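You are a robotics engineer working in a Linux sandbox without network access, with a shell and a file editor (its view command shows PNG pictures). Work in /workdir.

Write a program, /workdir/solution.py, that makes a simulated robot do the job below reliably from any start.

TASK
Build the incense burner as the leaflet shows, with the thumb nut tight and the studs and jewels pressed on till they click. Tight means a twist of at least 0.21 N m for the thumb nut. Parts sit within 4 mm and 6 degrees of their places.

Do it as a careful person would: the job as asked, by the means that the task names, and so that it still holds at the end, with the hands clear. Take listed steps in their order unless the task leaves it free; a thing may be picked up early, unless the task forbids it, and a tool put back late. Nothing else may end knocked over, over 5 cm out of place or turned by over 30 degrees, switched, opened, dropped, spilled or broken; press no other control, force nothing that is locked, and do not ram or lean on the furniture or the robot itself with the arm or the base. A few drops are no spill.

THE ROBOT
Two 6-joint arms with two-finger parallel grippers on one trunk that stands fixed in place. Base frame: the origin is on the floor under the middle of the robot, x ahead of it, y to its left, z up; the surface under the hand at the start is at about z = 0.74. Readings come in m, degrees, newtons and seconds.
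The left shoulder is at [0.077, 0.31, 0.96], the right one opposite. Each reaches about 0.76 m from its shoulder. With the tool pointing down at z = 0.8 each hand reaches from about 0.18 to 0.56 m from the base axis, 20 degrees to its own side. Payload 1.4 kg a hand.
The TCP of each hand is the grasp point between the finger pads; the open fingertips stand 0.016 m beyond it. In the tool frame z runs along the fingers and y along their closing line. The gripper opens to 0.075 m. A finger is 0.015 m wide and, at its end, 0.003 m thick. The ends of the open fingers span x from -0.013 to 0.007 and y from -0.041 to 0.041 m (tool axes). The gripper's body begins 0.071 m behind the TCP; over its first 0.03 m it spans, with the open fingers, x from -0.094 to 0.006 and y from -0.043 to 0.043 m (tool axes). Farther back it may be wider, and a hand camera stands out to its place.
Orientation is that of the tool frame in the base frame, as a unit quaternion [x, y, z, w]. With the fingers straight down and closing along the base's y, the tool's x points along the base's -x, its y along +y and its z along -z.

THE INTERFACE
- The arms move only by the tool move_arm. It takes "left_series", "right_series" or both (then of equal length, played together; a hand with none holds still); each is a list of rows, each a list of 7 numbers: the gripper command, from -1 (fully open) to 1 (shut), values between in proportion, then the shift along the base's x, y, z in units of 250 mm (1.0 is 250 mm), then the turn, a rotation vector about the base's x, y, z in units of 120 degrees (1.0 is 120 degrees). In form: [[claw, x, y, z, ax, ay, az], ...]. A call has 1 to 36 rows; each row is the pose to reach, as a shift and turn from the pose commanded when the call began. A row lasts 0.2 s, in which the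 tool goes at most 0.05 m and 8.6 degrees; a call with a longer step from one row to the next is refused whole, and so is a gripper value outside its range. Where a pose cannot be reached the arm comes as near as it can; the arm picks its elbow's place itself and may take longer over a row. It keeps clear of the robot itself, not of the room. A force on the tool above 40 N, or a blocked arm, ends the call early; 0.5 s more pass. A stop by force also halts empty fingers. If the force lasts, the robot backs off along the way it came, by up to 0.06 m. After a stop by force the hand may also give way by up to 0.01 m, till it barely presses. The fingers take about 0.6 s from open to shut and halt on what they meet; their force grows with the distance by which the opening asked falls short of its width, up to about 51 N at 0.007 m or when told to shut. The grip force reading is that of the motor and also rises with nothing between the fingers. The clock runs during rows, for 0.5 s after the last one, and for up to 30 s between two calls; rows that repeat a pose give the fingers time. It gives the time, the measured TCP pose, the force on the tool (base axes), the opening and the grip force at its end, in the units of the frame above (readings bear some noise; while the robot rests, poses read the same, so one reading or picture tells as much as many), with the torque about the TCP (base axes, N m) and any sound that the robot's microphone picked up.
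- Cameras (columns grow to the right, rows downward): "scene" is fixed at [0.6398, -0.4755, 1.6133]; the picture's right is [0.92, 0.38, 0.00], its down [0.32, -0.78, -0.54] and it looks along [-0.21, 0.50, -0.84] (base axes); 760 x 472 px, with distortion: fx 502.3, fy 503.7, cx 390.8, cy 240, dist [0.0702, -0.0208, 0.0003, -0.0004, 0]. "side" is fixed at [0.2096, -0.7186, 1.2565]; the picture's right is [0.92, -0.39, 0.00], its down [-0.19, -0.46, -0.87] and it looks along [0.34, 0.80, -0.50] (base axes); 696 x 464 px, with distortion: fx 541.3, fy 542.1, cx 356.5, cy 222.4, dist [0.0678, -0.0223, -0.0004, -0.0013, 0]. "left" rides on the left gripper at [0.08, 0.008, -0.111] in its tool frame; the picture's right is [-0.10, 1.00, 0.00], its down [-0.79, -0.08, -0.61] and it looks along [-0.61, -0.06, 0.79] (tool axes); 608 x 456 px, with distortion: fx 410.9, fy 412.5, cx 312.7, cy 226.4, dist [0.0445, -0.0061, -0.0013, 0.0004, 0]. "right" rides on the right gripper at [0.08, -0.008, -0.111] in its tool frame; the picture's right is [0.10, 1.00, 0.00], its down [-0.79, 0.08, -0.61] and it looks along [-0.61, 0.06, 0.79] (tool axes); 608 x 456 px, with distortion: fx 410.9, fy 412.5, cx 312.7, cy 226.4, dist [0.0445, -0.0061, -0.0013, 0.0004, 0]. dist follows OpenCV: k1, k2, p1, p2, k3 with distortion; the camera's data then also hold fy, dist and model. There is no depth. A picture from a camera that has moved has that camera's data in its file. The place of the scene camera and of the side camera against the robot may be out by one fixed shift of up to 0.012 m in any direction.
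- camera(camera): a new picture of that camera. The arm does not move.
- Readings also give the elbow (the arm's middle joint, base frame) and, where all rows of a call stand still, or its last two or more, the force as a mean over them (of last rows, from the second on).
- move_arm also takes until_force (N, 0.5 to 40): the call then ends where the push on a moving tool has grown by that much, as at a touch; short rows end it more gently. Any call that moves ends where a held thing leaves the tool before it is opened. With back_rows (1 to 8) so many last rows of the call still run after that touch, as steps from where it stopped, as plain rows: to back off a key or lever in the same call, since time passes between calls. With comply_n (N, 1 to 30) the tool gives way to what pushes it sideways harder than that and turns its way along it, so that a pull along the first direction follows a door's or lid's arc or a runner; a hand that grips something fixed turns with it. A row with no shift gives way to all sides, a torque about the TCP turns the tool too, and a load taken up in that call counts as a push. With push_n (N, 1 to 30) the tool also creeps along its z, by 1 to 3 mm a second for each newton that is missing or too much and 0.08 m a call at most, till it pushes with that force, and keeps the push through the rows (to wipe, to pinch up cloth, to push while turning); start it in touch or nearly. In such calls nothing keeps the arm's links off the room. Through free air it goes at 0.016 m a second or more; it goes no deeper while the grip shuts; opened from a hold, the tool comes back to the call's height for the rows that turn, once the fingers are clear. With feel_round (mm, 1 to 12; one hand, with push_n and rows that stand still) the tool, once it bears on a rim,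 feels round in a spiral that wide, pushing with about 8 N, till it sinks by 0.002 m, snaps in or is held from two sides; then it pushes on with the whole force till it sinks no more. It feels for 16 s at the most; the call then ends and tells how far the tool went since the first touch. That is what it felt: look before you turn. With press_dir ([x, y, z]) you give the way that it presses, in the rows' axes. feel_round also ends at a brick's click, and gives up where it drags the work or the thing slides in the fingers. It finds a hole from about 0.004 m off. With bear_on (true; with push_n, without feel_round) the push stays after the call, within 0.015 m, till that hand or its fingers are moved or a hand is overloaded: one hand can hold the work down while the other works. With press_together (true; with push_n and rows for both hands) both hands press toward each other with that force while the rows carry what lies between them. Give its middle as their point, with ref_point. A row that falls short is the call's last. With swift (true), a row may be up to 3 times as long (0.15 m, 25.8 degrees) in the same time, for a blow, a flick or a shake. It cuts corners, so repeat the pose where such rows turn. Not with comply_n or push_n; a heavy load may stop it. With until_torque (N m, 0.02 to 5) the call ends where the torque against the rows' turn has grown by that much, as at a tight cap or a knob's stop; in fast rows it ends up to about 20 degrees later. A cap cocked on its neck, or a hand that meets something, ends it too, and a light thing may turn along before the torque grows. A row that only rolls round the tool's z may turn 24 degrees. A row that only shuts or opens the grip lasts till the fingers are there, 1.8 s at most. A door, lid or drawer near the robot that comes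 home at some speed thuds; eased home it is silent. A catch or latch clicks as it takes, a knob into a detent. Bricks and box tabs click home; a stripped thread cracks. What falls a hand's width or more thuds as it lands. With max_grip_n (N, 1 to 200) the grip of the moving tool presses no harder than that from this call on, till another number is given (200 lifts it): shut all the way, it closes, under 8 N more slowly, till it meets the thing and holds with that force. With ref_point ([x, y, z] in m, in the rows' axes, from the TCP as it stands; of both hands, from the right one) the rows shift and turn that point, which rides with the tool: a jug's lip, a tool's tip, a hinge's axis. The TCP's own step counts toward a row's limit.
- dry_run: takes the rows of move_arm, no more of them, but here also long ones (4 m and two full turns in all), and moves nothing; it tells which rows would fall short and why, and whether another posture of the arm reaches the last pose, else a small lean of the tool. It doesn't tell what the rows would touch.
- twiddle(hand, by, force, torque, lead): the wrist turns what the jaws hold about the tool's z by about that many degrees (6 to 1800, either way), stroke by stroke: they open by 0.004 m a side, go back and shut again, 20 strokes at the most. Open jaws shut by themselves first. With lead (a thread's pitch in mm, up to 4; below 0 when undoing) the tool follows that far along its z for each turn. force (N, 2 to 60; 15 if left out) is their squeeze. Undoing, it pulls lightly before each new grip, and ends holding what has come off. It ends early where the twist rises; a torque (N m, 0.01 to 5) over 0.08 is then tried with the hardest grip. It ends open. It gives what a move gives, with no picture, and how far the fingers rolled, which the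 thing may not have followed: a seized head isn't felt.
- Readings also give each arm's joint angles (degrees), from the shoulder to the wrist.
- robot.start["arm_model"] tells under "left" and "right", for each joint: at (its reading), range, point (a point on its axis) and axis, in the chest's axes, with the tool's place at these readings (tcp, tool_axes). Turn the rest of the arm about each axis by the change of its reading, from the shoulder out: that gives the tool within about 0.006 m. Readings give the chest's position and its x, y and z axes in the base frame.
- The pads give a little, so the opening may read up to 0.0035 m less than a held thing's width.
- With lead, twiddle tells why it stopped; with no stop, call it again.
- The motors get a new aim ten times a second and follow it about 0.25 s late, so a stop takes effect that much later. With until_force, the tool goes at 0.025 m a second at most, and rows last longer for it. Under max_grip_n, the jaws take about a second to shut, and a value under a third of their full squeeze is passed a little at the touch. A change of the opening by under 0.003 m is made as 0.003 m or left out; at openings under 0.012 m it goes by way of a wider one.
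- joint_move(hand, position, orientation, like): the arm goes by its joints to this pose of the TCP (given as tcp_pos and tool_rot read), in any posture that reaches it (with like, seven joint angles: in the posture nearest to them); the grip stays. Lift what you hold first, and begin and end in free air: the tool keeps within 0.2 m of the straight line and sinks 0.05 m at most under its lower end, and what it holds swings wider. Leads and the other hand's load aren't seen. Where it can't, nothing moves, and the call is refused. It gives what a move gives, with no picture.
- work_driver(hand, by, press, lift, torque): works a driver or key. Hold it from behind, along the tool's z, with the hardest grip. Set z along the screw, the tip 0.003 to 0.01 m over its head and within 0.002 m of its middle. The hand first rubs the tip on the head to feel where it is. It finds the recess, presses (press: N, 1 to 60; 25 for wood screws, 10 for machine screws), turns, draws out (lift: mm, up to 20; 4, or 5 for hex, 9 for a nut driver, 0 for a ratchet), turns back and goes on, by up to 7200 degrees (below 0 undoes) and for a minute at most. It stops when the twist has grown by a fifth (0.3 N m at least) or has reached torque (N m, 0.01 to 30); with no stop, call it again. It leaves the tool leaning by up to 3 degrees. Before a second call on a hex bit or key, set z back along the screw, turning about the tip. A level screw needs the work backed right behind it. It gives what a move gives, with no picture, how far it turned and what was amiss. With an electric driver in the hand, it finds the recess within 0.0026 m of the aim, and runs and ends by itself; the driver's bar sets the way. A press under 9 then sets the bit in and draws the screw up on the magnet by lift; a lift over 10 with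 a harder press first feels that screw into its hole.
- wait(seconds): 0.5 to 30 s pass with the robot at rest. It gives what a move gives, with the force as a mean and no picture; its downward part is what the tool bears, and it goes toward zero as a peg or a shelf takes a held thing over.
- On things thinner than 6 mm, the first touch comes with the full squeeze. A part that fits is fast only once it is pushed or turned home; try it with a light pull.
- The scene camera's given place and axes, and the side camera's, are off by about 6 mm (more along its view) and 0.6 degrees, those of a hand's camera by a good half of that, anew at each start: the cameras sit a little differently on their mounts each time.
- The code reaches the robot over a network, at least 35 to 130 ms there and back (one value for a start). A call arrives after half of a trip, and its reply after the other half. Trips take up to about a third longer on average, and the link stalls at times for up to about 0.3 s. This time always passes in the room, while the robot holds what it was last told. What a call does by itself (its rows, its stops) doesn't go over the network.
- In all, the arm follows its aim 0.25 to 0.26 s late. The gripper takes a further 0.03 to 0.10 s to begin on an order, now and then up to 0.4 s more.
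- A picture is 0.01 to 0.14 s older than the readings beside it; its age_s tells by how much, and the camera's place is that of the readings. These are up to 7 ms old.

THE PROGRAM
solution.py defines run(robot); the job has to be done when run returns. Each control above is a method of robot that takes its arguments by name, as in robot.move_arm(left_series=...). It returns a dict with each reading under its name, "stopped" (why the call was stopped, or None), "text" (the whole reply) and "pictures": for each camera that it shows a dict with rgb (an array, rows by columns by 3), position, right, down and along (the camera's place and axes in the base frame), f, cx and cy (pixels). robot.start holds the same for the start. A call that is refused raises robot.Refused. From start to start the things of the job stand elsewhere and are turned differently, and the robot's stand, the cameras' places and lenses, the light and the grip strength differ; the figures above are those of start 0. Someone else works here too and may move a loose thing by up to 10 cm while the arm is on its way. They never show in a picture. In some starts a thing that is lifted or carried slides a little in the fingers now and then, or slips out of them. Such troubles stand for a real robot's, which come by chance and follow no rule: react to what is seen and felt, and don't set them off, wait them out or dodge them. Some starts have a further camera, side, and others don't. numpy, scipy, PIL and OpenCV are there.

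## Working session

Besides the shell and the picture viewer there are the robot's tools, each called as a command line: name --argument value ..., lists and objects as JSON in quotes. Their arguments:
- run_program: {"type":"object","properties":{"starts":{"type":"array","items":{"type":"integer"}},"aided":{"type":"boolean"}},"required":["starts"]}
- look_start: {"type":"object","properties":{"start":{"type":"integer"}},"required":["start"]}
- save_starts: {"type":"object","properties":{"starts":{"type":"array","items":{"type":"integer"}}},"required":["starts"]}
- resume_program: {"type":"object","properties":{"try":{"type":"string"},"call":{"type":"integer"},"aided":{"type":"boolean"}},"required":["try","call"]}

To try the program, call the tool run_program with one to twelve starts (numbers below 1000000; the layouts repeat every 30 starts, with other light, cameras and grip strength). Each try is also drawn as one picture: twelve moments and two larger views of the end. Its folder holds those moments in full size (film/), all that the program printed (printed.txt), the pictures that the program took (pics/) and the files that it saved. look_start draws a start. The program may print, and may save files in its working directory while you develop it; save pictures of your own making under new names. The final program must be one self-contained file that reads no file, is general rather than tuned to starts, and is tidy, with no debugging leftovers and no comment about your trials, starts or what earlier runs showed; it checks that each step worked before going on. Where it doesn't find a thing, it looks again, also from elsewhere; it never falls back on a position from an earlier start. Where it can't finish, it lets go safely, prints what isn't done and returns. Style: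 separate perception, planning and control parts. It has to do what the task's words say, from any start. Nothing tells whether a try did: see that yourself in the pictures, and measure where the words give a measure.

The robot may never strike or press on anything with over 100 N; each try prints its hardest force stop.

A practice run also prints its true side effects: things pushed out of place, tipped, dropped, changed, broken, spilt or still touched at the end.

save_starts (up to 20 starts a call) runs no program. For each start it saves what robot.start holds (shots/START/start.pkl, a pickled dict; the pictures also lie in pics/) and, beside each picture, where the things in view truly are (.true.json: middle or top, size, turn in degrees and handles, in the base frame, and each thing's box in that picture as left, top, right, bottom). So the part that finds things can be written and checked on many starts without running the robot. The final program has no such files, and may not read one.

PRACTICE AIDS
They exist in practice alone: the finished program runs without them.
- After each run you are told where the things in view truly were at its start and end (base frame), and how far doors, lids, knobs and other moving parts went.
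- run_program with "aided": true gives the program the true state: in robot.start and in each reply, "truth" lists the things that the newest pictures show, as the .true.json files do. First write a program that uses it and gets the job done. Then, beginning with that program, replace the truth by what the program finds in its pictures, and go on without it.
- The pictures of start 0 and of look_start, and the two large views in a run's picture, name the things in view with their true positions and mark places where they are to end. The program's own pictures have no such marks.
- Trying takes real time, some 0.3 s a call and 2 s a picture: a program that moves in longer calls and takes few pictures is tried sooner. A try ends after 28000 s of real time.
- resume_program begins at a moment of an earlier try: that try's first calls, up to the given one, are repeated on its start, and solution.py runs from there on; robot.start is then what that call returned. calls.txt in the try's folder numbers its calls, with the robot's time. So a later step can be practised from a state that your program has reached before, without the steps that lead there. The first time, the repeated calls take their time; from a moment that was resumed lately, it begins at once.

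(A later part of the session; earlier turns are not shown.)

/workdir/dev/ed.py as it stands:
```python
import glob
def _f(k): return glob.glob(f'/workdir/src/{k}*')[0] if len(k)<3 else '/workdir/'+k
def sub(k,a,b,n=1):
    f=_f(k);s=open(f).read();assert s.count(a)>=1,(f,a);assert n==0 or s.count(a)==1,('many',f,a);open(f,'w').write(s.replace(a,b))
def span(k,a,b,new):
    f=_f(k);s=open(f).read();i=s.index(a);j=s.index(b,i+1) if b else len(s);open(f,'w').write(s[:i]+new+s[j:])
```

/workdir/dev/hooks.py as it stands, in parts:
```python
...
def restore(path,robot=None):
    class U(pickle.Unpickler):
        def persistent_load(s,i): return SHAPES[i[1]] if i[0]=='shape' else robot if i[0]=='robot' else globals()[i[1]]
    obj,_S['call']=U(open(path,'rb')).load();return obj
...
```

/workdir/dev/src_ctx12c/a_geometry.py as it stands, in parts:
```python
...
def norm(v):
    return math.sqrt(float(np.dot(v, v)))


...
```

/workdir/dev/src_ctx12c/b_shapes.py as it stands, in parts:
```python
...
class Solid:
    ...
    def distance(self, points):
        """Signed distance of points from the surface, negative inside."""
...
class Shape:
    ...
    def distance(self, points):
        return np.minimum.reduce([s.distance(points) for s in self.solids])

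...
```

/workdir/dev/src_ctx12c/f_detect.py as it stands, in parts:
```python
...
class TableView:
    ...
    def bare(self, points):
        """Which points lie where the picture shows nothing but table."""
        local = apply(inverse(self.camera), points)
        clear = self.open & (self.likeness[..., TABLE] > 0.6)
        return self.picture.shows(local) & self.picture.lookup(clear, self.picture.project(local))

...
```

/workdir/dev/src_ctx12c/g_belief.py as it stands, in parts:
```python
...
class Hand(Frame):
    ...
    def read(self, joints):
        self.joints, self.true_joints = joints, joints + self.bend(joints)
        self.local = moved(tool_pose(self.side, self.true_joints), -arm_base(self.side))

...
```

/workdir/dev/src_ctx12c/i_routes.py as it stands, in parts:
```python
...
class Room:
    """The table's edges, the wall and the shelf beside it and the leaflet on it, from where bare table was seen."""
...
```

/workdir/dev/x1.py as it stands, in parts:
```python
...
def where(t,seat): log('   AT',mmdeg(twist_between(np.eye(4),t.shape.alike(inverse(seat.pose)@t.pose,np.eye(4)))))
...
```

View /workdir/dev/v.png

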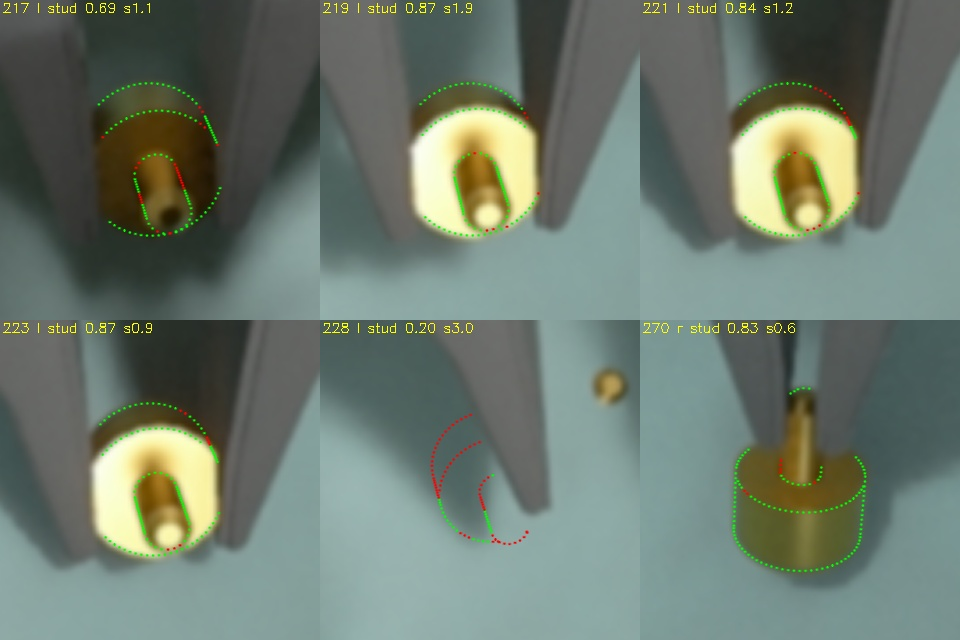

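```bash
cd /workdir && python - <<'E'
import pickle,numpy as np
np.set_printoptions(precision=1,suppress=True,linewidth=200)
src=''.join(open(f).read() for f in sorted(__import__('glob').glob('/workdir/src/*.py')))
g={};exec(src,g)
m=pickle.load(open('/workdir/runs/046_start248/moves.pkl','rb'))
calls=[l.split() for l in open('/workdir/runs/046_start248/calls.txt') if 'move_arm' in l]
print(len(m),len(calls))
for i,e in enumerate(m):
    err=np.linalg.norm(e[3][:3,3]-e[4][:3,3])
    if err>0.015 and i>200:
        for k in range(i-3,i+2):
            e=m[k];print(k,e[0],e[5],e[6],'aim',e[3][:3,3]*1000,g['solve_joints'](e[0],e[3],-20),'read',e[4][:3,3]*1000,g['solve_joints'](e[0],e[4],-20),e[7])
        print()
E
sed -n 620,640p runs/046_start248/calls.txt | tr '\n' ';'; H=300 python dev/v.py 4 046s248:623,625,627,629,630,634,636,638
```

```text
417 472
358 right 6 follow aim [ 672.7 -208.3  812.2] [ 12.7  62.7  55.3  22.9 -23.1  28.9] read [ 674.9 -216.9  807.8] [ 11.9  63.7  54.1  23.3 -23.2  28.9] [-3.3, -1.6, 0.0]
359 right 10 follow aim [544.2 -60.  835. ] [ 28.6  51.1  65.8  37.8 -15.   31. ] read [551.2 -72.2 830.8] [ 27.5  51.2  66.7  36.2 -16.2  30.8] [3.4, 0.9, 0.5]
360 right 15 follow aim [153.4 -98.  933.3] [ 59.8  -0.  115.6  66.   -0.1  28.9] read [148.8 -85.5 936.5] [ 61.1   1.8 113.1  66.7   1.5  29.3] [0.7, 0.9, 0.6]
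361 right 21 follow aim [668.3 -90.1 814.2] [18.8 65.7 49.8 20.4  0.   3.9] read [690.5 -74.  877.7] [18.9 61.9 48.1 16.7  2.1  4.8] [-5.7, -1.2, 6.4]
362 right 17 follow aim [ 390.9 -342.9  851.6] [ -7.2  18.  112.6  42.4 -13.   58.5] read [ 367.1 -358.5  788.9] [-13.8  27.7 115.8  35.8  -6.3  52.1] [1.0, 0.0, -0.9]

359 right 10 follow aim [544.2 -60.  835. ] [ 28.6  51.1  65.8  37.8 -15.   31. ] read [551.2 -72.2 830.8] [ 27.5  51.2  66.7  36.2 -16.2  30.8] [3.4, 0.9, 0.5]
360 right 15 follow aim [153.4 -98.  933.3] [ 59.8  -0.  115.6  66.   -0.1  28.9] read [148.8 -85.5 936.5] [ 61.1   1.8 113.1  66.7   1.5  29.3] [0.7, 0.9, 0.6]
361 right 21 follow aim [668.3 -90.1 814.2] [18.8 65.7 49.8 20.4  0.   3.9] read [690.5 -74.  877.7] [18.9 61.9 48.1 16.7  2.1  4.8] [-5.7, -1.2, 6.4]
362 right 17 follow aim [ 390.9 -342.9  851.6] [ -7.2  18.  112.6  42.4 -13.   58.5] read [ 367.1 -358.5  788.9] [-13.8  27.7 115.8  35.8  -6.3  52.1] [1.0, 0.0, -0.9]
363 right 6 follow aim [ 374.2 -355.   851.5] [-10.   14.2 117.9  36.1  -7.6  30.9] read [ 375.4 -355.7  851.4] [-10.2  14.3 117.9  35.9  -7.5  31.5] [0.1, -0.1, -0.9]

387 left 15 follow aim [541.3  54.  880.7] [-24.3  49.   59.3  45.9 -16.2  28.5] read [540.3  56.8 882.1] [-24.1  48.5  59.7  46.2 -16.1  28.5] [-2.7, 0.8, 0.7]
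388 left 15 follow aim [219.9 300.  980.3] [  0.  -15.  117.5  77.5   0.    0. ] read [220.9 300.6 979.8] [  0.4 -14.8 117.4  77.3  -0.5   1. ] [0.0, 0.0, 0.5]
389 right 19 follow aim [ 213.3 -120.5  934.8] [ 57.9   0.6 114.7  66.4  -0.7 -47.7] read [ 212.9 -121.9  934.4] [ 57.8   0.3 115.1  66.1  -0.8 -47. ] [-0.2, -1.5, -0.1]
390 right 21 follow aim [667.9 -90.2 813.1] [18.9 65.9 49.7 20.5 -0.9  4.9] read [673.7 -87.  833.4] [19.  63.7 50.7 18.8 -0.7  5.3] [-4.8, -1.6, 2.2]
391 right 18 follow aim [ 219.9 -300.   980.3] [  0.  -15.  117.5  77.5   0.    0. ] read [ 214.1 -304.4  960.8] [ -0.7 -14.  121.7  74.7  -0.7  -0.7] [0.0, 0.2, 0.3]

388 left 15 follow aim [219.9 300.  980.3] [  0.  -15.  117.5  77.5   0.    0. ] read [220.9 300.6 979.8] [  0.4 -14.8 117.4  77.3  -0.5   1. ] [0.0, 0.0, 0.5]
389 right 19 follow aim [ 213.3 -120.5  934.8] [ 57.9   0.6 114.7  66.4  -0.7 -47.7] read [ 212.9 -121.9  934.4] [ 57.8   0.3 115.1  66.1  -0.8 -47. ] [-0.2, -1.5, -0.1]
390 right 21 follow aim [667.9 -90.2 813.1] [18.9 65.9 49.7 20.5 -0.9  4.9] read [673.7 -87.  833.4] [19.  63.7 50.7 18.8 -0.7  5.3] [-4.8, -1.6, 2.2]
391 right 18 follow aim [ 219.9 -300.   980.3] [  0.  -15.  117.5  77.5   0.    0. ] read [ 214.1 -304.4  960.8] [ -0.7 -14.  121.7  74.7  -0.7  -0.7] [0.0, 0.2, 0.3]
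392 left 14 follow aim [456.5 159.7 851.6] [-19.1  35.2  86.7  49.7 -12.7  52.2] read [455.6 162.8 852.4] [-18.9  35.1  86.8  50.2 -12.4  52.5] [-1.5, 0.6, -0.9]

390 right 21 follow aim [667.9 -90.2 813.1] [18.9 65.9 49.7 20.5 -0.9  4.9] read [673.7 -87.  833.4] [19.  63.7 50.7 18.8 -0.7  5.3] [-4.8, -1.6, 2.2]
391 right 18 follow aim [ 219.9 -300.   980.3] [  0.  -15.  117.5  77.5   0.    0. ] read [ 214.1 -304.4  960.8] [ -0.7 -14.  121.7  74.7  -0.7  -0.7] [0.0, 0.2, 0.3]
392 left 14 follow aim [456.5 159.7 851.6] [-19.1  35.2  86.7  49.7 -12.7  52.2] read [455.6 162.8 852.4] [-18.9  35.1  86.8  50.2 -12.4  52.5] [-1.5, 0.6, -0.9]
393 left 13 follow aim [308.  153.8 850.9] [-29.9   7.7 126.1  33.5  -7.7  26.1] read [338.2 152.3 862.8] [-28.7   7.  124.7  29.7  -5.4  26.6] [2.6, 1.4, 2.8]
394 left 11 follow aim [562.6 241.3 881.6] [ -1.7  48.6  58.6  59.6 -27.9  61.8] read [531.9 242.2 872.1] [ -2.6  47.8  61.3  64.6 -25.8  64.3] [-0.8, -0.6, -0.1]

391 right 18 follow aim [ 219.9 -300.   980.3] [  0.  -15.  117.5  77.5   0.    0. ] read [ 214.1 -304.4  960.8] [ -0.7 -14.  121.7  74.7  -0.7  -0.7] [0.0, 0.2, 0.3]
392 left 14 follow aim [456.5 159.7 851.6] [-19.1  35.2  86.7  49.7 -12.7  52.2] read [455.6 162.8 852.4] [-18.9  35.1  86.8  50.2 -12.4  52.5] [-1.5, 0.6, -0.9]
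393 left 13 follow aim [308.  153.8 850.9] [-29.9   7.7 126.1  33.5  -7.7  26.1] read [338.2 152.3 862.8] [-28.7   7.  124.7  29.7  -5.4  26.6] [2.6, 1.4, 2.8]
394 left 11 follow aim [562.6 241.3 881.6] [ -1.7  48.6  58.6  59.6 -27.9  61.8] read [531.9 242.2 872.1] [ -2.6  47.8  61.3  64.6 -25.8  64.3] [-0.8, -0.6, -0.1]
395 left 14 follow aim [219.9 300.  980.3] [  0.  -15.  117.5  77.5   0.    0. ] read [221.2 300.1 977.4] [  0.2 -15.1 118.2  76.5  -0.3   0.6] [0.0, 1.2, -0.1]

395 left 14 follow aim [219.9 300.  980.3] [  0.  -15.  117.5  77.5   0.    0. ] read [221.2 300.1 977.4] [  0.2 -15.1 118.2  76.5  -0.3   0.6] [0.0, 1.2, -0.1]
396 right 17 follow aim [205.7  14.5 913.9] [ 64.9  15.6 100.9  51.9   7.2 -26.1] read [206.6  12.8 914. ] [ 64.7  15.4 101.2  51.9   7.1 -25.9] [0.6, -1.1, 0.1]
397 right 17 follow aim [ 219.9 -300.   980.3] [  0.  -15.  117.5  77.5   0.    0. ] read [ 221.  -299.   979.9] [  0.2 -14.7 117.4  77.4   0.1   0.1] [-0.2, 0.1, 0.2]
398 left 18 follow aim [684.4 176.9 813.9] [ -6.8  68.2  44.6  27.  -22.7  23.2] read [669.5 180.9 836.2] [ -6.3  65.1  44.4  33.3 -23.5  21.6] [-13.1, 2.3, 9.1]
399 left 9 follow aim [453.6 304.9 859.9] [-1.5 40.9 76.6 63.4 -0.5 22.3] read [468.7 299.7 832.8] [-2.4 43.4 78.3 56.7 -0.4 24.7] [-2.2, -0.3, -0.4]

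396 right 17 follow aim [205.7  14.5 913.9] [ 64.9  15.6 100.9  51.9   7.2 -26.1] read [206.6  12.8 914. ] [ 64.7  15.4 101.2  51.9   7.1 -25.9] [0.6, -1.1, 0.1]
397 right 17 follow aim [ 219.9 -300.   980.3] [  0.  -15.  117.5  77.5   0.    0. ] read [ 221.  -299.   979.9] [  0.2 -14.7 117.4  77.4   0.1   0.1] [-0.2, 0.1, 0.2]
398 left 18 follow aim [684.4 176.9 813.9] [ -6.8  68.2  44.6  27.  -22.7  23.2] read [669.5 180.9 836.2] [ -6.3  65.1  44.4  33.3 -23.5  21.6] [-13.1, 2.3, 9.1]
399 left 9 follow aim [453.6 304.9 859.9] [-1.5 40.9 76.6 63.4 -0.5 22.3] read [468.7 299.7 832.8] [-2.4 43.4 78.3 56.7 -0.4 24.7] [-2.2, -0.3, -0.4]
400 left 6 follow aim [313.8 303.4 860.4] [ -2.6  12.2 119.5  49.3  -0.4  21.1] read [314.2 305.5 860.4] [ -2.1  12.2 119.5  49.3  -0.5  21.6] [1.2, -0.9, 0.0]

400 left 6 follow aim [313.8 303.4 860.4] [ -2.6  12.2 119.5  49.3  -0.4  21.1] read [314.2 305.5 860.4] [ -2.1  12.2 119.5  49.3  -0.5  21.6] [1.2, -0.9, 0.0]
401 left 10 follow aim [570.5 277.5 851.2] [ -2.4  57.6  47.5  62.    6.6 -28. ] read [571.7 280.3 856.8] [ -2.1  57.8  45.9  63.3   6.6 -27.8] [-3.2, 0.1, 0.2]
402 left 13 follow aim [219.9 300.  980.3] [  0.  -15.  117.5  77.5   0.    0. ] read [221.  304.2 982.4] [  0.9 -15.  117.   77.7   0.3   0.7] [0.1, -0.9, -0.7]
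403 right 19 follow aim [228.5 132.7 840.5] [ 61.5  28.7 109.3   5.7  27.1 -26.5] read [243.9 133.5 849.2] [ 60.5  27.8 108.9   5.2  25.3 -26.7] [0.4, -2.6, 2.9]
404 right 19 follow aim [ 219.9 -300.   980.3] [  0.  -15.  117.5  77.5   0.    0. ] read [ 206.7 -300.   971.3] [ -2.6 -17.3 121.3  76.8   2.9  -2.5] [0.4, -0.3, 0.4]

401 left 10 follow aim [570.5 277.5 851.2] [ -2.4  57.6  47.5  62.    6.6 -28. ] read [571.7 280.3 856.8] [ -2.1  57.8  45.9  63.3   6.6 -27.8] [-3.2, 0.1, 0.2]
402 left 13 follow aim [219.9 300.  980.3] [  0.  -15.  117.5  77.5   0.    0. ] read [221.  304.2 982.4] [  0.9 -15.  117.   77.7   0.3   0.7] [0.1, -0.9, -0.7]
403 right 19 follow aim [228.5 132.7 840.5] [ 61.5  28.7 109.3   5.7  27.1 -26.5] read [243.9 133.5 849.2] [ 60.5  27.8 108.9   5.2  25.3 -26.7] [0.4, -2.6, 2.9]
404 right 19 follow aim [ 219.9 -300.   980.3] [  0.  -15.  117.5  77.5   0.    0. ] read [ 206.7 -300.   971.3] [ -2.6 -17.3 121.3  76.8   2.9  -2.5] [0.4, -0.3, 0.4]
405 left 17 follow aim [671.  335.1 813.7] [  7.8  60.1  60.5  19.3 -22.8  23.2] read [670.7 335.2 816.8] [  7.9  59.8  60.3  19.8 -22.8  22.8] [-1.8, -0.6, -0.5]

620 1168.0 s camera;621 1172.5 s move_arm;622 1176.5 s move_arm;623 1176.7 s camera;624 1178.8 s move_arm;625 1178.9 s camera;626 1182.1 s move_arm;627 1182.2 s camera;628 1186.4 s move_arm;629 1186.5 s camera;630 1191.5 s move_arm;631 1192.7 s move_arm;632 1196.7 s move_arm;633 1198.6 s move_arm;634 1198.7 s camera;635 1202.2 s move_arm;636 1205.0 s move_arm;637 1205.1 s camera;638 1209.3 s move_arm;639 1212.5 s move_arm;640 1212.6 s camera;no 630
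no 636
no 638
```

View /workdir/dev/v.png

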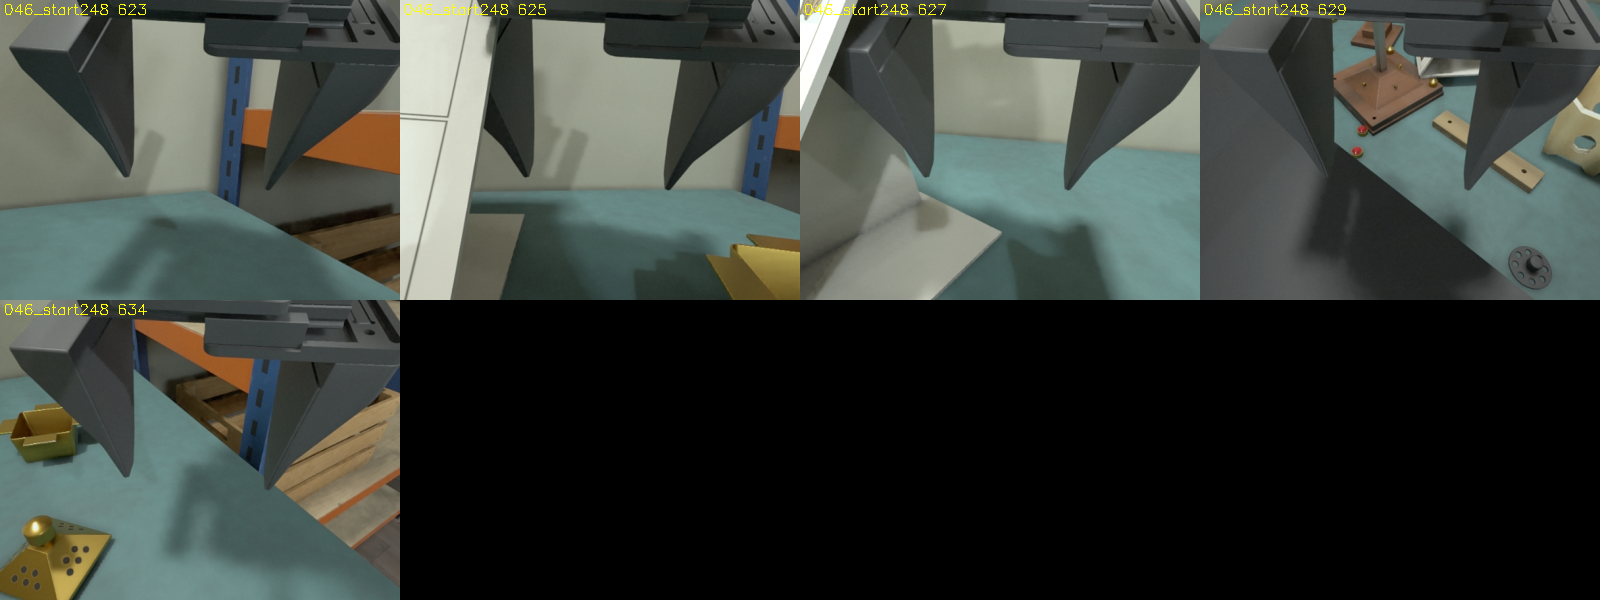

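```bash
cd /workdir && cat src/i_routes.py; sed -n 1,100p src/d_robot.py
```

```text
# =============================================================================
# Planning: clearance and routes
# =============================================================================

PARKED = np.array([0.0, -15, 117.5, 77.5, 0, 0])


class Room:
    """The table's edges, the wall and the shelf beside it and the leaflet on it, from where bare table was seen."""

    LEAFLET_WIDTH, LEAFLET_TOP, LEAFLET_LEAN = 0.40, 1.03, math.radians(28)
    WALL_GUARD, SHELF_SETBACK = 0.012, 0.26

    def __init__(self, world):
        bare = cv2.morphologyEx(world.table_top().astype(np.uint8), cv2.MORPH_OPEN, np.ones((3, 3), np.uint8))
        xs, ys = world.cells[:, 0, 0], world.cells[0, :, 1]
        self.near = xs[np.argmax(bare.sum(1) > 25)]
        columns = np.flatnonzero(bare.sum(0) > 6)
        self.right, self.left = (ys[columns[0]], ys[columns[-1]]) if len(columns) else (-0.35, 0.45)
        far = np.maximum((bare * xs[:, None]).max(0), 0.64)
        width = round(self.LEAFLET_WIDTH / world.CELL)
        starts = [i for i in range(len(ys) - width) if self.right <= ys[i] <= self.left - self.LEAFLET_WIDTH]
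        fronts = np.array([np.percentile(far[i:i + width], 90) for i in starts] or [0.64])
        self.front = fronts.min()
        blocked = ys[starts][fronts < self.front + 0.015] if starts else np.array([-1.0, 1.0])
        self.leaflet = blocked.min(), blocked.max() + self.LEAFLET_WIDTH

    def holds(self, x, y, radius):
        """Whether something that wide has room on the table there."""
        return self.near + radius < x < self.front - radius and self.right + radius < y < self.left - radius

    def distance(self, points):
        x, y, z = points.T
        wall = max(self.left, 0.44) - self.WALL_GUARD - y
        beside = y - min(self.right, -0.34)
        shelf = np.clip(self.near + self.SHELF_SETBACK - x, beside, beside + 0.06)
        leaflet = np.maximum.reduce([
            (self.front - x) * math.cos(self.LEAFLET_LEAN) + (z - TABLE_Z) * math.sin(self.LEAFLET_LEAN),
            self.leaflet[0] - y, y - self.leaflet[1], z - self.LEAFLET_TOP])
        return np.minimum.reduce([wall, shelf, leaflet, body_distance(points)])


def ball_gaps(balls, others):
    """For each ball, its distance to the nearest of the others."""
    a, b = balls[:, :3], others[:, :3]
    squares = (a * a).sum(1)[:, None] + (b * b).sum(1) - 2 * a @ b.T
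    return (np.sqrt(np.maximum(squares, 0)) - others[:, 3]).min(1) - balls[:, 3]


def cloud_balls(shape, pose):
    return np.column_stack([apply(pose, shape.cloud), np.zeros(len(shape.cloud))])


class Obstacles:
    """What one arm has to keep clear of, with the other arm where it is or at the joints given."""

    def __init__(self, world, room, side, but=(), other_joints=None):
        self.hand, self.room = world.hands[side], room
        self.other_arm = world.hands[OTHER[side]].balls(other_joints)
        self.other_arm[FINGERS:, 3] += ARM_GUARD
        self.things = [(inverse(thing.pose), thing.shape, thing.middle) for thing in world.things + world.ghosts()
                       if thing not in but and not thing.rides_on(self.hand)]
        self.load = np.concatenate([np.zeros((0, 4))] + [
            cloud_balls(thing.shape, inverse(self.hand.pose) @ thing.pose) for thing in world.riders(self.hand)])

    def gaps(self, balls):
        """For the balls of an arm, fingers first: the distance to the nearest obstacle other than the table top."""
        centres, radii = balls[:, :3], balls[:, 3]
        distance = self.room.distance(centres)
        for to_local, shape, middle in self.things:
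            near = ((centres - middle) ** 2).sum(1) < (shape.size + radii + 0.04) ** 2
            if near.any():
                distance[near] = np.minimum(distance[near], shape.distance(apply(to_local, centres[near])))
        gaps = np.minimum(distance - radii, ball_gaps(balls, self.other_arm))
        limbs = slice(FINGERS, len(self.other_arm))
        gaps[limbs] = np.minimum(gaps[limbs], ball_gaps(balls[limbs], self.other_arm[:FINGERS]) - ARM_GUARD)
        return gaps

    def clearance(self, joints):
        balls = np.concatenate([self.hand.balls(joints), carried(self.hand.pose_at(joints), self.load)])
        return min(self.gaps(balls).min(), (balls[:, 2] - balls[:, 3]).min() - TABLE_Z,
                   2 * body_room(self.hand.side, joints, self.hand.gap))

    def clearance_at(self, tool):
        joints = self.hand.joints_for(tool)
        return -math.inf if joints is None else self.clearance(joints)


def joint_distance(a, b):
    """Roughly how far the hand's parts move between two postures."""
    return norm(np.radians(b - a) * [0.45, 0.45, 0.4, 0.24, 0.17, 0.13])


def way_into_the_open(obstacles, joints, margin):
    """Short steps, each the one that gains most room, by which an arm gets out of a tight place."""
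    way = [joints]
    while len(way) < 6 and obstacles.clearance(way[-1]) < 0.04:
        pose = obstacles.hand.pose_at(way[-1])
        steps = [way[-1] + step * 0.025 / joint_distance(0, step) for step in np.concatenate([np.eye(6), -np.eye(6)])]
        steps += [obstacles.hand.joints_for(moved(pose, step * 0.025)) for step in np.concatenate([np.eye(3), -np.eye(3)])]
        steps = [step for step in steps if step is not None and joint_margin(step) > margin]
        best = max([way[-1]] + steps, key=obstacles.clearance)
        if best is way[-1]:
            break
        way.append(best)
    return way[1:]


def ways_up(obstacles, joints):
    """Ways, as lists of postures, on which a route may leave a posture or, backwards, arrive at it."""
    hand, ways = obstacles.hand, [[]]
    margin = np.clip(joint_margin(joints) - 0.5, 2, 12)
    escape = way_into_the_open(obstacles, joints, margin)
    for before, height in [([], 0.04), ([], 0.09), (escape, 0.0), (escape, 0.12), (escape, 0.22)]:
        pose = hand.pose_at((before or [joints])[-1])
        inward = unit((arm_base(hand.side) - pose[:3, 3]) * [1, 1, 0])
        raised = [hand.joints_for(moved(pose, (UP + inward * back) * height), margin) for back in (0, 0.3, 0.6, 1.0, 1.6)]
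        ways += [before + [posture] for posture in raised if posture is not None][:1]
    return ways


def plan_route(obstacles, goal):
    """Postures to pass through on a clear way to the goal, or None; a roomy way is preferred."""
    start = obstacles.hand.joints
    ends = [(joints, obstacles.clearance(joints) - 3 * MM) for joints in (start, goal)]

    def room_needed(joints, margin):
        return min(margin, *(gap + 9 * margin * joint_distance(end, joints) for end, gap in ends))

    @functools.cache
    def passable(a, b, margin):
        postures = np.linspace(a, b, int(joint_distance(np.array(a), np.array(b)) / 0.018) + 3)[1:]
        return all(obstacles.clearance(joints) > room_needed(joints, margin) for joints in postures)

    def length(route):
        return sum(joint_distance(a, b) + 0.03 for a, b in zip(route, route[1:]))

    if passable(tuple(start), tuple(goal), 0.022):
        return [goal]
    drawn_in = [[np.concatenate([end[:1], bent, [0, end[5]]]) for end in (start, goal)]
                for bent in ((15, 85, 55), (-5, 90, 70), (-15, 110, 70), (-10, 100, 10))]
    routes = sorted(([start] + up + over + down[::-1] + [goal]
                     for up, down in itertools.product(ways_up(obstacles, start), ways_up(obstacles, goal))
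                     for over in [[]] + drawn_in + [[(a + b) / 2] for a, b in drawn_in]), key=length)
    return next((route[1:] for margin in (0.022, 0.008) for route in routes
                 if all(passable(tuple(a), tuple(b), margin) for a, b in zip(route, route[1:]))), None)


# =============================================================================
# The robot's model
# =============================================================================

SIDES = {'left': 1, 'right': -1}
OTHER = {'left': 'right', 'right': 'left'}
FULL_GAP = 75 * MM
PAD = np.array([0, 0, 11]) * MM
ARM_GUARD = 38 * MM  # the robot keeps its arms this far apart, all but the fingers
BODY_GUARD = 18 * MM  # and this far from its body

# Joints: base turn, shoulder, elbow, wrist pitch, wrist yaw, wrist roll.
JOINT_LOW = np.array([-100.0, -60, 22, -88, -80, -118])
JOINT_HIGH = np.array([100.0, 118, 172, 88, 80, 118])
SHOULDER_OUT, UPPER_ARM, WRIST_LINK = 0.02, 0.264, 0.074
FOREARM, FOREARM_KINK = math.hypot(0.245, 0.06), math.atan2(0.06, 0.245)
WRIST_TO_TCP = np.array([0.044, 0.0, 0.1663])
LINK_MASSES = np.array([0.0, 1.2, 0.85, 0.46, 0.35, 0.6])
JOINT_STIFFNESS = np.array([80.0, 80, 80, 10, 10, 10])  # N m per radian of the motors
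JOINT_SAG = np.array([0.04, 0.04, 0.06, 0.5, 0.8, 0.5])  # degrees per N m behind the encoders

# What a hand's camera sees of one finger's outline; y counts from the pad.
FINGER_OUTLINE = np.array([(-31.1, 0.8, -13.0), (-5.6, -0.2, 15.0), (5.5, 0.15, 16.3), (6.3, 2.6, 16.7),
                           (6.35, 7.5, -11.3), (6.5, 20.7, -43.4)]) * MM
FINGER_BASE = np.array([(6, 2, -71), (6, 25, -71), (6, 24, -52), (-60, 2, -55), (-60, 24, -58)]) * MM


def arm_base(side):
    return np.array([0.06, 0.3 * SIDES[side], 0.96])


def joints_from_reading(side, angles):
    sign = -SIDES[side]
    return np.array([sign * angles[0], angles[1], angles[3], angles[4], sign * (90 - angles[5]), sign * angles[6]])


def arm_chain(side, joints):
    """The tool's pose, a point on each joint's axis, and those axes."""
    turn, shoulder, elbow, pitch, yaw, roll = np.radians(joints)
    out = np.array([math.cos(turn), math.sin(turn), 0.0])
    across = np.array([-out[1], out[0], 0.0])

    def slanting(angle):
        return out * math.sin(angle) + UP * math.cos(angle)

    link, link_up = slanting(shoulder + elbow + pitch), slanting(shoulder + elbow + pitch - math.pi / 2)
    points = np.cumsum([arm_base(side), out * SHOULDER_OUT, slanting(shoulder) * UPPER_ARM,
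                        slanting(shoulder + elbow - FOREARM_KINK) * FOREARM, link * WRIST_LINK, 0 * UP], 0)
    z, level_y = link * math.cos(yaw) + across * math.sin(yaw), across * math.cos(yaw) - link * math.sin(yaw)
    tool = np.eye(4)
    tool[:3, 0] = level_y * math.sin(roll) - link_up * math.cos(roll)
    tool[:3, 1] = level_y * math.cos(roll) + link_up * math.sin(roll)
    tool[:3, 2] = z
    tool[:3, 3] = points[5] + tool[:3, :3] @ WRIST_TO_TCP
    return tool, points, np.array([UP, across, across, across, link_up, z])


def tool_pose(side, joints):
    return arm_chain(side, joints)[0]


def arm_jacobian(side, joints):
    tool, points, axes = arm_chain(side, joints)
    return np.concatenate([np.cross(axes, tool[:3, 3] - points), axes], 1).T


def solve_joints(side, tool, margin=0.0):
    """Joint angles for a tool pose, or None if they come nearer than `margin` to a limit."""
    x, y, z = tool[:3, 3] - tool[:3, :3] @ WRIST_TO_TCP - arm_base(side)
    turn = math.atan2(y, x)
    c, s = math.cos(turn), math.sin(turn)
    sideways = tool[1, :3] * c - tool[0, :3] * s
    yaw = math.asin(max(-1.0, min(1.0, sideways[2])))
    roll = math.atan2(sideways[0], sideways[1])
    dip = math.atan2(-tool[2, 2], tool[0, 2] * c + tool[1, 2] * s)
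    reach, rise = math.hypot(x, y) - SHOULDER_OUT - WRIST_LINK * math.cos(dip), z + WRIST_LINK * math.sin(dip)
    cosine = (reach ** 2 + rise ** 2 - UPPER_ARM ** 2 - FOREARM ** 2) / (2 * UPPER_ARM * FOREARM)
    if abs(cosine) > 1:
        return None
    bend = math.acos(cosine)
    shoulder = math.atan2(reach, rise) - math.atan2(FOREARM * math.sin(bend), UPPER_ARM + FOREARM * cosine)
    elbow = bend + FOREARM_KINK
    joints = np.degrees([turn, shoulder, elbow, dip + math.pi / 2 - shoulder - elbow, yaw, roll])
    return joints if joint_margin(joints) >= margin else None


def joint_margin(joints):
    return min((joints - JOINT_LOW).min(), (JOINT_HIGH - joints).min())


def tool_attitude(azimuth, tilt):
    """Fingers down, then swung forward by `tilt`; the camera is behind them, seen along `azimuth`."""
    return turn_z(azimuth) @ turn_y(180 - tilt)


def leaning(side, joints, force):
    """The joints' aim with which the pads, kept where `joints` bring them, push with a force."""
    pad = tool_pose(side, joints)[:3, :3] @ PAD
    torques = arm_jacobian(side, joints).T @ np.concatenate([force, np.cross(pad, force)])
    return joints + np.degrees(torques / JOINT_STIFFNESS) + JOINT_SAG * torques
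```

```bash
cd /workdir && sed -n 1,40p dev/mock.py | cut -c1-220; grep -n "def restore" -A14 dev/hooks.py | cut -c1-220; grep -n "def map_table" -B1 -A32 src/h_world.py
```

```text
# offline smoke test of planner + job logic: mock.py CHECKPOINT_GLOB [first]   (perfect motion, no perception)
import glob,sys,os
paths=sorted(glob.glob(os.path.abspath(sys.argv[1])))
os.makedirs('/tmp/mock/%d'%os.getpid(),exist_ok=True);os.chdir('/tmp/mock/%d'%os.getpid())
for f in sorted(glob.glob('/workdir/src/*.py'))+['/workdir/dev/hooks.py']: exec(compile(open(f).read(),f,'exec'))
checkpoint=lambda *a:None
class Mock:
    class Refused(Exception): pass
    def __init__(s): s.start={};s.stop={};s.twist=0
    def move_arm(s,**k):
        A=s.job.skills.arms;w=A.world;r=dict(stopped=None,text='',t=0)
        for side in SIDES:
            pose,gap=A.read[side],w.hands[side].gap
            if side+'_series' in k:
                rows=np.array(k[side+'_series']);d=np.diff(np.r_[np.zeros((1,6)),rows[:,1:]],axis=0)
                if np.linalg.norm(d[:,:3],axis=1).max()>.2 or np.linalg.norm(d[:,3:],axis=1).max()>8.9/120*1.25: raise s.Refused('step')
                for row in rows:
                    p=twisted(A.commanded[side],row[1:]*spread(250,120))
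                    if solve_joints(side,p,-3) is None: r['text']='out of reach row 1: short by 0.01 m'
                    else: pose=p
                gap=(1-rows[-1,0])/2*FULL_GAP
                if abs(rows[-1,0])==1 and side in s.stop: gap=s.stop[side]
                if 13<norm(A.push[side])<15 and len(rows)==7: r['text']+='\nheard: snap'
                if 'until_torque' in k: r['stopped']='torque'
            q=cv2.Rodrigues(pose[:3,:3])[0][:,0];a=norm(q)
            r.update({side+'_tcp_pos':pose[:3,3],side+'_tool_rot':np.r_[q/a*math.sin(a/2),math.cos(a/2)],side+'_finger_gap':gap,side+'_force':[0,0,0],side+'_grasp_force':0,side+'_wrist_torque':[0,0,.5]})
        return r
@_wrap(Arms,'_stages')
def _(old,s,side,aims,pushes): return [(c,a,pushes[-1]) for c,a,_ in old(s,side,aims,[0*p for p in pushes])]
import types;Arms.picture=lambda s,name,*a:types.SimpleNamespace(name=name)
ScrewFitting.LEAST_DEPTH=.002;JewelFitting.LEAST_DEPTH=.0015
World.track=lambda s,*a,**k:True
Skills.lose=Skills.search=World.lies_otherwise=World.detect=World.map_table=World.rests_at=Fitting.bears_on_gate=lambda *a:None
@_wrap(Skills,'close_on')
def _(old,s,side,thing,grasp,*a): s.arms.robot._r.stop[side]=grasp.width;old(s,side,thing,grasp,*a)
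@_wrap(Tightening,'grip')
def _(old,s): s.arms.robot._r.stop[s.side]=s.grasp.width;old(s)
if os.path.exists('/workdir/dev/mock_extra.py'): exec(open('/workdir/dev/mock_extra.py').read())
for path in paths:
    name=path.split('/')[-3];_LOG=open('/tmp/mock/%s.txt'%name,'w',buffering=1);t0=time.process_time()
95:def restore(path,robot=None):
96-    class U(pickle.Unpickler):
97-        def persistent_load(s,i): return SHAPES[i[1]] if i[0]=='shape' else robot if i[0]=='robot' else globals()[i[1]]
98-    obj,_S['call']=U(open(path,'rb')).load();return obj
99-def run(robot):
100-    try: experiment(_Robot(robot))
101-    except Exception: log("## CRASH",*[l.strip()[:90] for l in traceback.format_exc().splitlines() if not any(x in l for x in ("old","lambda",", in _","~~","^^"))][-5:]);print("crashed")
102-    log('cpu %.0f'%time.process_time());pickle.dump(_S['moves'],open('moves.pkl','wb'));pickle.dump(_S.get('shots'),open('shots.pkl','wb'));pickle.dump(_S.get('fits'),open('fits.pkl','wb'))
103-
104-_trace(Skills,'lay_down',lambda s,side,st:say('lay',s.loads[side].thing.name,side,(st.tool[:3,3]/MM).round(),'lie %.0f'%angle_between((st.tool@s.loads[side].thing.local)[:3,2],UP)))
105-def _loud(name):
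106-    @_wrap(Job,name)
107-    def _(old,s,*a):
108-        try: return old(s,*a)
109-        except Setback: raise
358-
359:    def map_table(self, picture):
360-        self.seen_bare += self.table_view(picture).bare(self.cells)
361-
362-    def table_top(self):
363-        """Which cells were seen bare or with a part on them."""
364-        top = self.seen_bare > 0
365-        for thing in self.things:
366-            if thing.evidence > 4:
367-                top |= np.linalg.norm(self.cells[..., :2] - thing.middle[:2], axis=-1) < thing.shape.radius
368-        return top
369-
370-
```

```bash
cd /workdir && cat > dev/rooms.py <<'E'
import glob,sys,os
paths=[p for a in sys.argv[1:] for p in sorted(glob.glob(os.path.abspath(a)))]
os.makedirs('/tmp/mock/r',exist_ok=True);os.chdir('/tmp/mock/r')
for f in sorted(glob.glob('/workdir/src/*.py'))+['/workdir/dev/hooks.py']: exec(compile(open(f).read(),f,'exec'))
ims=[]
for p in paths:
    try: job=restore(p)[0]
    except Exception as e: print(p,e);continue
    r=Room(job.world);print(p.split('/')[-3],os.path.basename(p)[:10],'near %.2f right %.2f left %.2f front %.3f leaflet %.2f %.2f'%(r.near,r.right,r.left,r.front,*r.leaflet))
    w=job.world;im=cv2.cvtColor(np.clip((w.seen_bare>0)*80+w.seen_bare*15,0,255).astype(np.uint8),cv2.COLOR_GRAY2BGR)
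    im[...,2]=np.where(r.distance((w.cells+[0,0,.01]).reshape(-1,3)).reshape(im.shape[:2])<0,200,im[...,2])
    ims.append(cv2.copyMakeBorder(cv2.resize(im,None,fx=3,fy=3,interpolation=0),2,2,2,2,0,value=(255,0,0)))
ims+=[0*ims[0]]*(-len(ims)%3)
cv2.imwrite('/workdir/dev/v.png',np.vstack([np.hstack(ims[k:k+3]) for k in range(0,len(ims),3)]))
E
python dev/rooms.py 'runs/046_start248/cp/0037*' 'runs/046_start248/cp/0378*' 'runs/046_start248/cp/0[4-7]*'; grep -n "class TableView" -A50 src/f_detect.py
```

```text
046_start248 0037_stud_ near 0.16 right -0.48 left 0.63 front 0.640 leaflet -0.16 0.29
046_start248 0378_stud_ near 0.16 right -0.48 left 0.63 front 0.658 leaflet -0.15 0.29
046_start248 0483_stud_ near 0.16 right -0.48 left 0.63 front 0.659 leaflet -0.15 0.29
046_start248 0579_stud_ near 0.16 right -0.48 left 0.63 front 0.830 leaflet -0.48 0.63
046_start248 0631_stud_ near 0.16 right -0.48 left 0.63 front 0.830 leaflet -0.48 0.63
046_start248 0632_stud_ near 0.16 right -0.48 left 0.63 front 0.830 leaflet -0.48 0.63
046_start248 0736_end_t near 0.16 right -0.48 left 0.63 front 0.830 leaflet -0.48 0.63
53:class TableView:
54-    """What a picture shows of the table top, in terms of materials."""
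55-
56-    DIRECTIONS = np.array([[math.cos(a), math.sin(a)] for a in np.arange(12) * math.pi / 6])
57-
58-    def __init__(self, picture, camera, blocked):
59-        self.picture, self.camera = picture, camera
60-        self.pixels = np.stack(np.meshgrid(np.arange(picture.width), np.arange(picture.height)), -1)
61-        self.rays = cv2.resize(picture.rays(self.pixels[::4, ::4] + 1.5), (picture.width, picture.height))
62-        ground = self.ground(self.rays)
63-        self.open = picture.shows(apply(inverse(camera), ground)) & ~blocked
64-        self.within = ((ground[..., :2] > WORK_AREA[0]) & (ground[..., :2] < WORK_AREA[1])).all(-1)
65-        logs = np.log(picture.rgb + 6)
66-        chroma = logs[..., ::2] - logs[..., 1:2]
67-        sample = chroma[self.open & self.within & (chroma[..., 0] < -0.07) & (np.abs(chroma[..., 1]) < 0.2)][::7]
68-        table = np.zeros(2)
69-        if len(sample) > 100:
70-            table = np.median(sample[sample[:, 0] < np.percentile(sample[:, 0], 15) + 0.08], 0)
71-        cells = np.clip((chroma - table + [0.505, 2.005]) * 100, 0, 299).astype(int)
72-        self.likeness = LIKENESS[cells[..., 1], cells[..., 0]]
73-        glare = 0.8 * (picture.rgb[..., 0] > 240)
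74-        for material in (BRASS, CREAM, GREY):
75-            self.likeness[..., material] = np.maximum(self.likeness[..., material], glare)
76-        red, brass = self.likeness[..., RED], self.likeness[..., BRASS]
77-        self.gem = np.maximum(red, brass * cv2.dilate(red, np.ones((15, 15), np.uint8)))
78-
79-    def ground(self, rays, level=TABLE_Z):
80-        sight = rays @ self.camera[:3, :3].T
81-        return self.camera[:3, 3] + sight * (level - self.camera[2, 3]) / np.minimum(sight[..., 2:], -0.02)
82-
83-    def to_pixels(self, points):
84-        return self.picture.project(apply(inverse(self.camera), points))
85-
86-    def material(self, shape, tilt):
87-        return self.gem if shape.name == 'jewel' and tilt < 45 else self.likeness[..., shape.solids[0].colour]
88-
89-    def colour_scores(self, material, clouds):
90-        """For each placed cloud: is it filled with the material, and is there bare table round it?"""
91-        pixels = self.to_pixels(clouds)
92-        hull = np.take_along_axis(pixels, (pixels @ self.DIRECTIONS.T).argmax(1)[..., None], 1)
93-        middle = (hull.max(1, keepdims=True) + hull.min(1, keepdims=True)) / 2
94-        border = np.concatenate([hull, (hull + np.roll(hull, 1, 1)) / 2], 1) - middle
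95-        rings = ((material, np.concatenate([0.82 * border, 0.55 * border], 1)),
96-                 (self.likeness[..., TABLE], 1.12 * border + 2.5 * unit(border)))
97-        score = 1.0
98-        for image, offsets in rings:
99-            valid = self.picture.lookup(self.open, middle + offsets)
100-            total = (self.picture.lookup(image, middle + offsets) * valid).sum(1)
101-            score = score * total / np.maximum(valid.sum(1), 0.65 * valid.shape[1])
102-        return score
103-
```

View /workdir/dev/v.png

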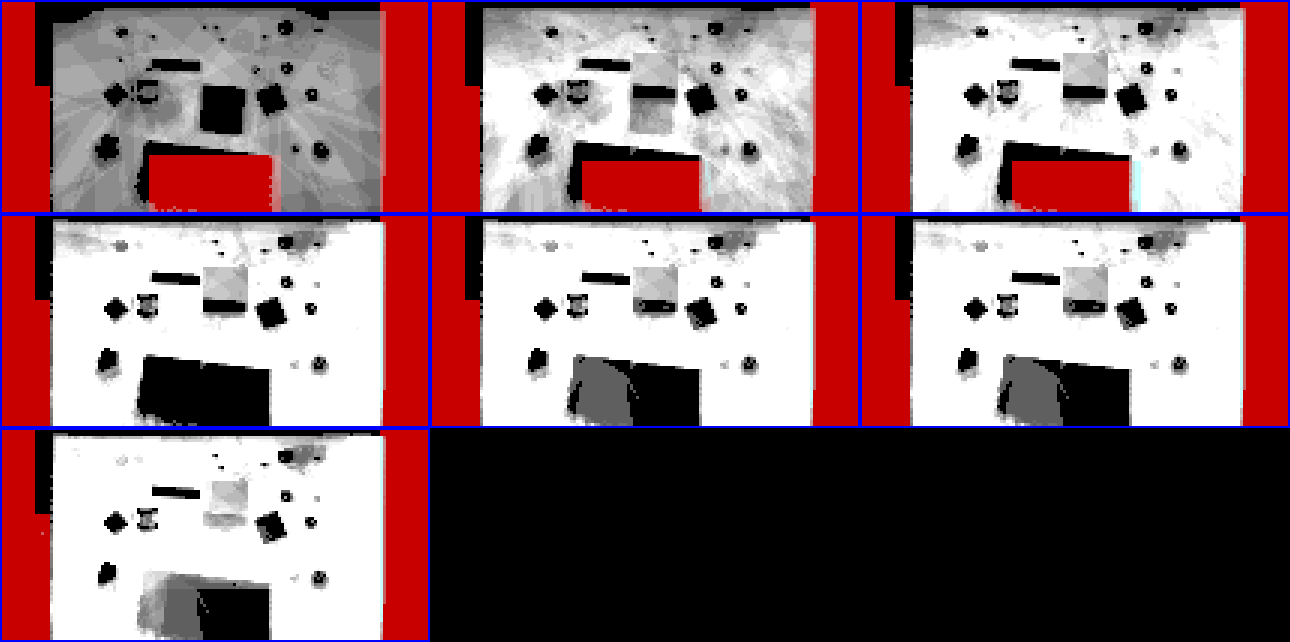

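```bash
cd /workdir && cp -r src dev/src_ctx13a && python dev/rooms.py 'runs/04[036]_*/cp/003[0-9]*' > /tmp/old.txt; PYTHONPATH=dev python - <<'E'
from ed import *
sub('i',"far = np.maximum((bare * xs[:, None]).max(0), 0.64)","far = 0.64 + world.CELL * bare[xs > 0.645].sum(0)")
E
python dev/rooms.py 'runs/046_start248/cp/0[3-7]*' ; python dev/rooms.py 'runs/04[036]_*/cp/003[0-9]*' > /tmp/new.txt; paste <(cut -d' ' -f1,9- /tmp/old.txt) <(cut -d' ' -f9- /tmp/new.txt); python - <<'E'
import cv2
im=cv2.imread('/workdir/dev/v.png');print(im.shape);h=im.shape[0]//2//214*214
import numpy as np
a,b=im[:h],im[h:2*h];cv2.imwrite('/workdir/dev/v.png',cv2.resize(np.hstack([a,b]),None,fx=.6,fy=.6,interpolation=cv2.INTER_AREA))
E
```

```text
046_start248 0378_stud_ near 0.16 right -0.48 left 0.63 front 0.643 leaflet -0.15 0.28
046_start248 0483_stud_ near 0.16 right -0.48 left 0.63 front 0.643 leaflet -0.15 0.28
046_start248 0579_stud_ near 0.16 right -0.48 left 0.63 front 0.661 leaflet -0.18 0.28
046_start248 0631_stud_ near 0.16 right -0.48 left 0.63 front 0.830 leaflet -0.48 0.63
046_start248 0632_stud_ near 0.16 right -0.48 left 0.63 front 0.830 leaflet -0.48 0.63
046_start248 0736_end_t near 0.16 right -0.48 left 0.63 front 0.830 leaflet -0.48 0.63
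040_start201 front 0.640 leaflet -0.30 0.16	front 0.640 leaflet -0.31 0.16
040_start202 front 0.710 leaflet -0.34 0.17	front 0.710 leaflet -0.34 0.17
040_start212 front 0.720 leaflet -0.19 0.31	front 0.720 leaflet -0.19 0.31
040_start213 front 0.730 leaflet -0.11 0.40	front 0.730 leaflet -0.11 0.40
040_start214 front 0.770 leaflet -0.20 0.31	front 0.770 leaflet -0.20 0.31
040_start215 front 0.690 leaflet -0.20 0.29	front 0.690 leaflet -0.20 0.29
040_start216 front 0.710 leaflet -0.16 0.32	front 0.710 leaflet -0.17 0.32
040_start217 front 0.740 leaflet -0.25 0.25	front 0.740 leaflet -0.25 0.25
040_start218 front 0.654 leaflet -0.16 0.28	front 0.642 leaflet -0.16 0.28
040_start218 front 0.654 leaflet -0.16 0.28	front 0.642 leaflet -0.16 0.28
040_start219 front 0.740 leaflet -0.20 0.29	front 0.740 leaflet -0.20 0.29
040_start220 front 0.730 leaflet -0.32 0.17	front 0.730 leaflet -0.32 0.17
040_start221 front 0.730 leaflet -0.19 0.32	front 0.730 leaflet -0.19 0.32
043_start202 front 0.710 leaflet -0.34 0.17	front 0.710 leaflet -0.34 0.17
043_start222 front 0.710 leaflet -0.24 0.26	front 0.710 leaflet -0.24 0.26
043_start223 front 0.710 leaflet -0.24 0.26	front 0.710 leaflet -0.24 0.26
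043_start224 front 0.720 leaflet -0.11 0.39	front 0.720 leaflet -0.11 0.39
043_start225 front 0.730 leaflet -0.30 0.22	front 0.730 leaflet -0.30 0.22
043_start226 front 0.710 leaflet -0.27 0.23	front 0.710 leaflet -0.27 0.23
043_start227 front 0.730 leaflet 0.00 0.51	front 0.730 leaflet 0.00 0.51
043_start228 front 0.790 leaflet -0.34 0.17	front 0.790 leaflet -0.34 0.17
043_start229 front 0.730 leaflet -0.21 0.29	front 0.730 leaflet -0.21 0.29
043_start230 front 0.730 leaflet -0.22 0.29	front 0.730 leaflet -0.22 0.29
043_start231 front 0.640 leaflet -0.34 0.15	front 0.640 leaflet -0.34 0.15
043_start232 front 0.710 leaflet -0.34 0.17	front 0.710 leaflet -0.34 0.17
046_start245 front 0.690 leaflet -0.19 0.30	front 0.690 leaflet -0.19 0.30
046_start246 front 0.711 leaflet -0.16 0.33	front 0.711 leaflet -0.16 0.33
046_start247 front 0.730 leaflet -0.25 0.25	front 0.730 leaflet -0.25 0.25
046_start248 front 0.640 leaflet -0.16 0.29	front 0.640 leaflet -0.17 0.29
046_start249 front 0.730 leaflet -0.21 0.29	front 0.730 leaflet -0.21 0.29
046_start250 front 0.730 leaflet -0.33 0.17	front 0.730 leaflet -0.33 0.17
046_start251 front 0.720 leaflet -0.18 0.32	front 0.720 leaflet -0.18 0.32
046_start252 front 0.710 leaflet -0.24 0.26	front 0.710 leaflet -0.24 0.26
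046_start253 front 0.730 leaflet -0.23 0.27	front 0.730 leaflet -0.23 0.27
046_start254 front 0.730 leaflet -0.11 0.40	front 0.730 leaflet -0.11 0.40
046_start255 front 0.730 leaflet -0.32 0.22	front 0.730 leaflet -0.33 0.22
046_start256 front 0.720 leaflet -0.28 0.23	front 0.720 leaflet -0.28 0.23
(2782, 1290, 3)
```

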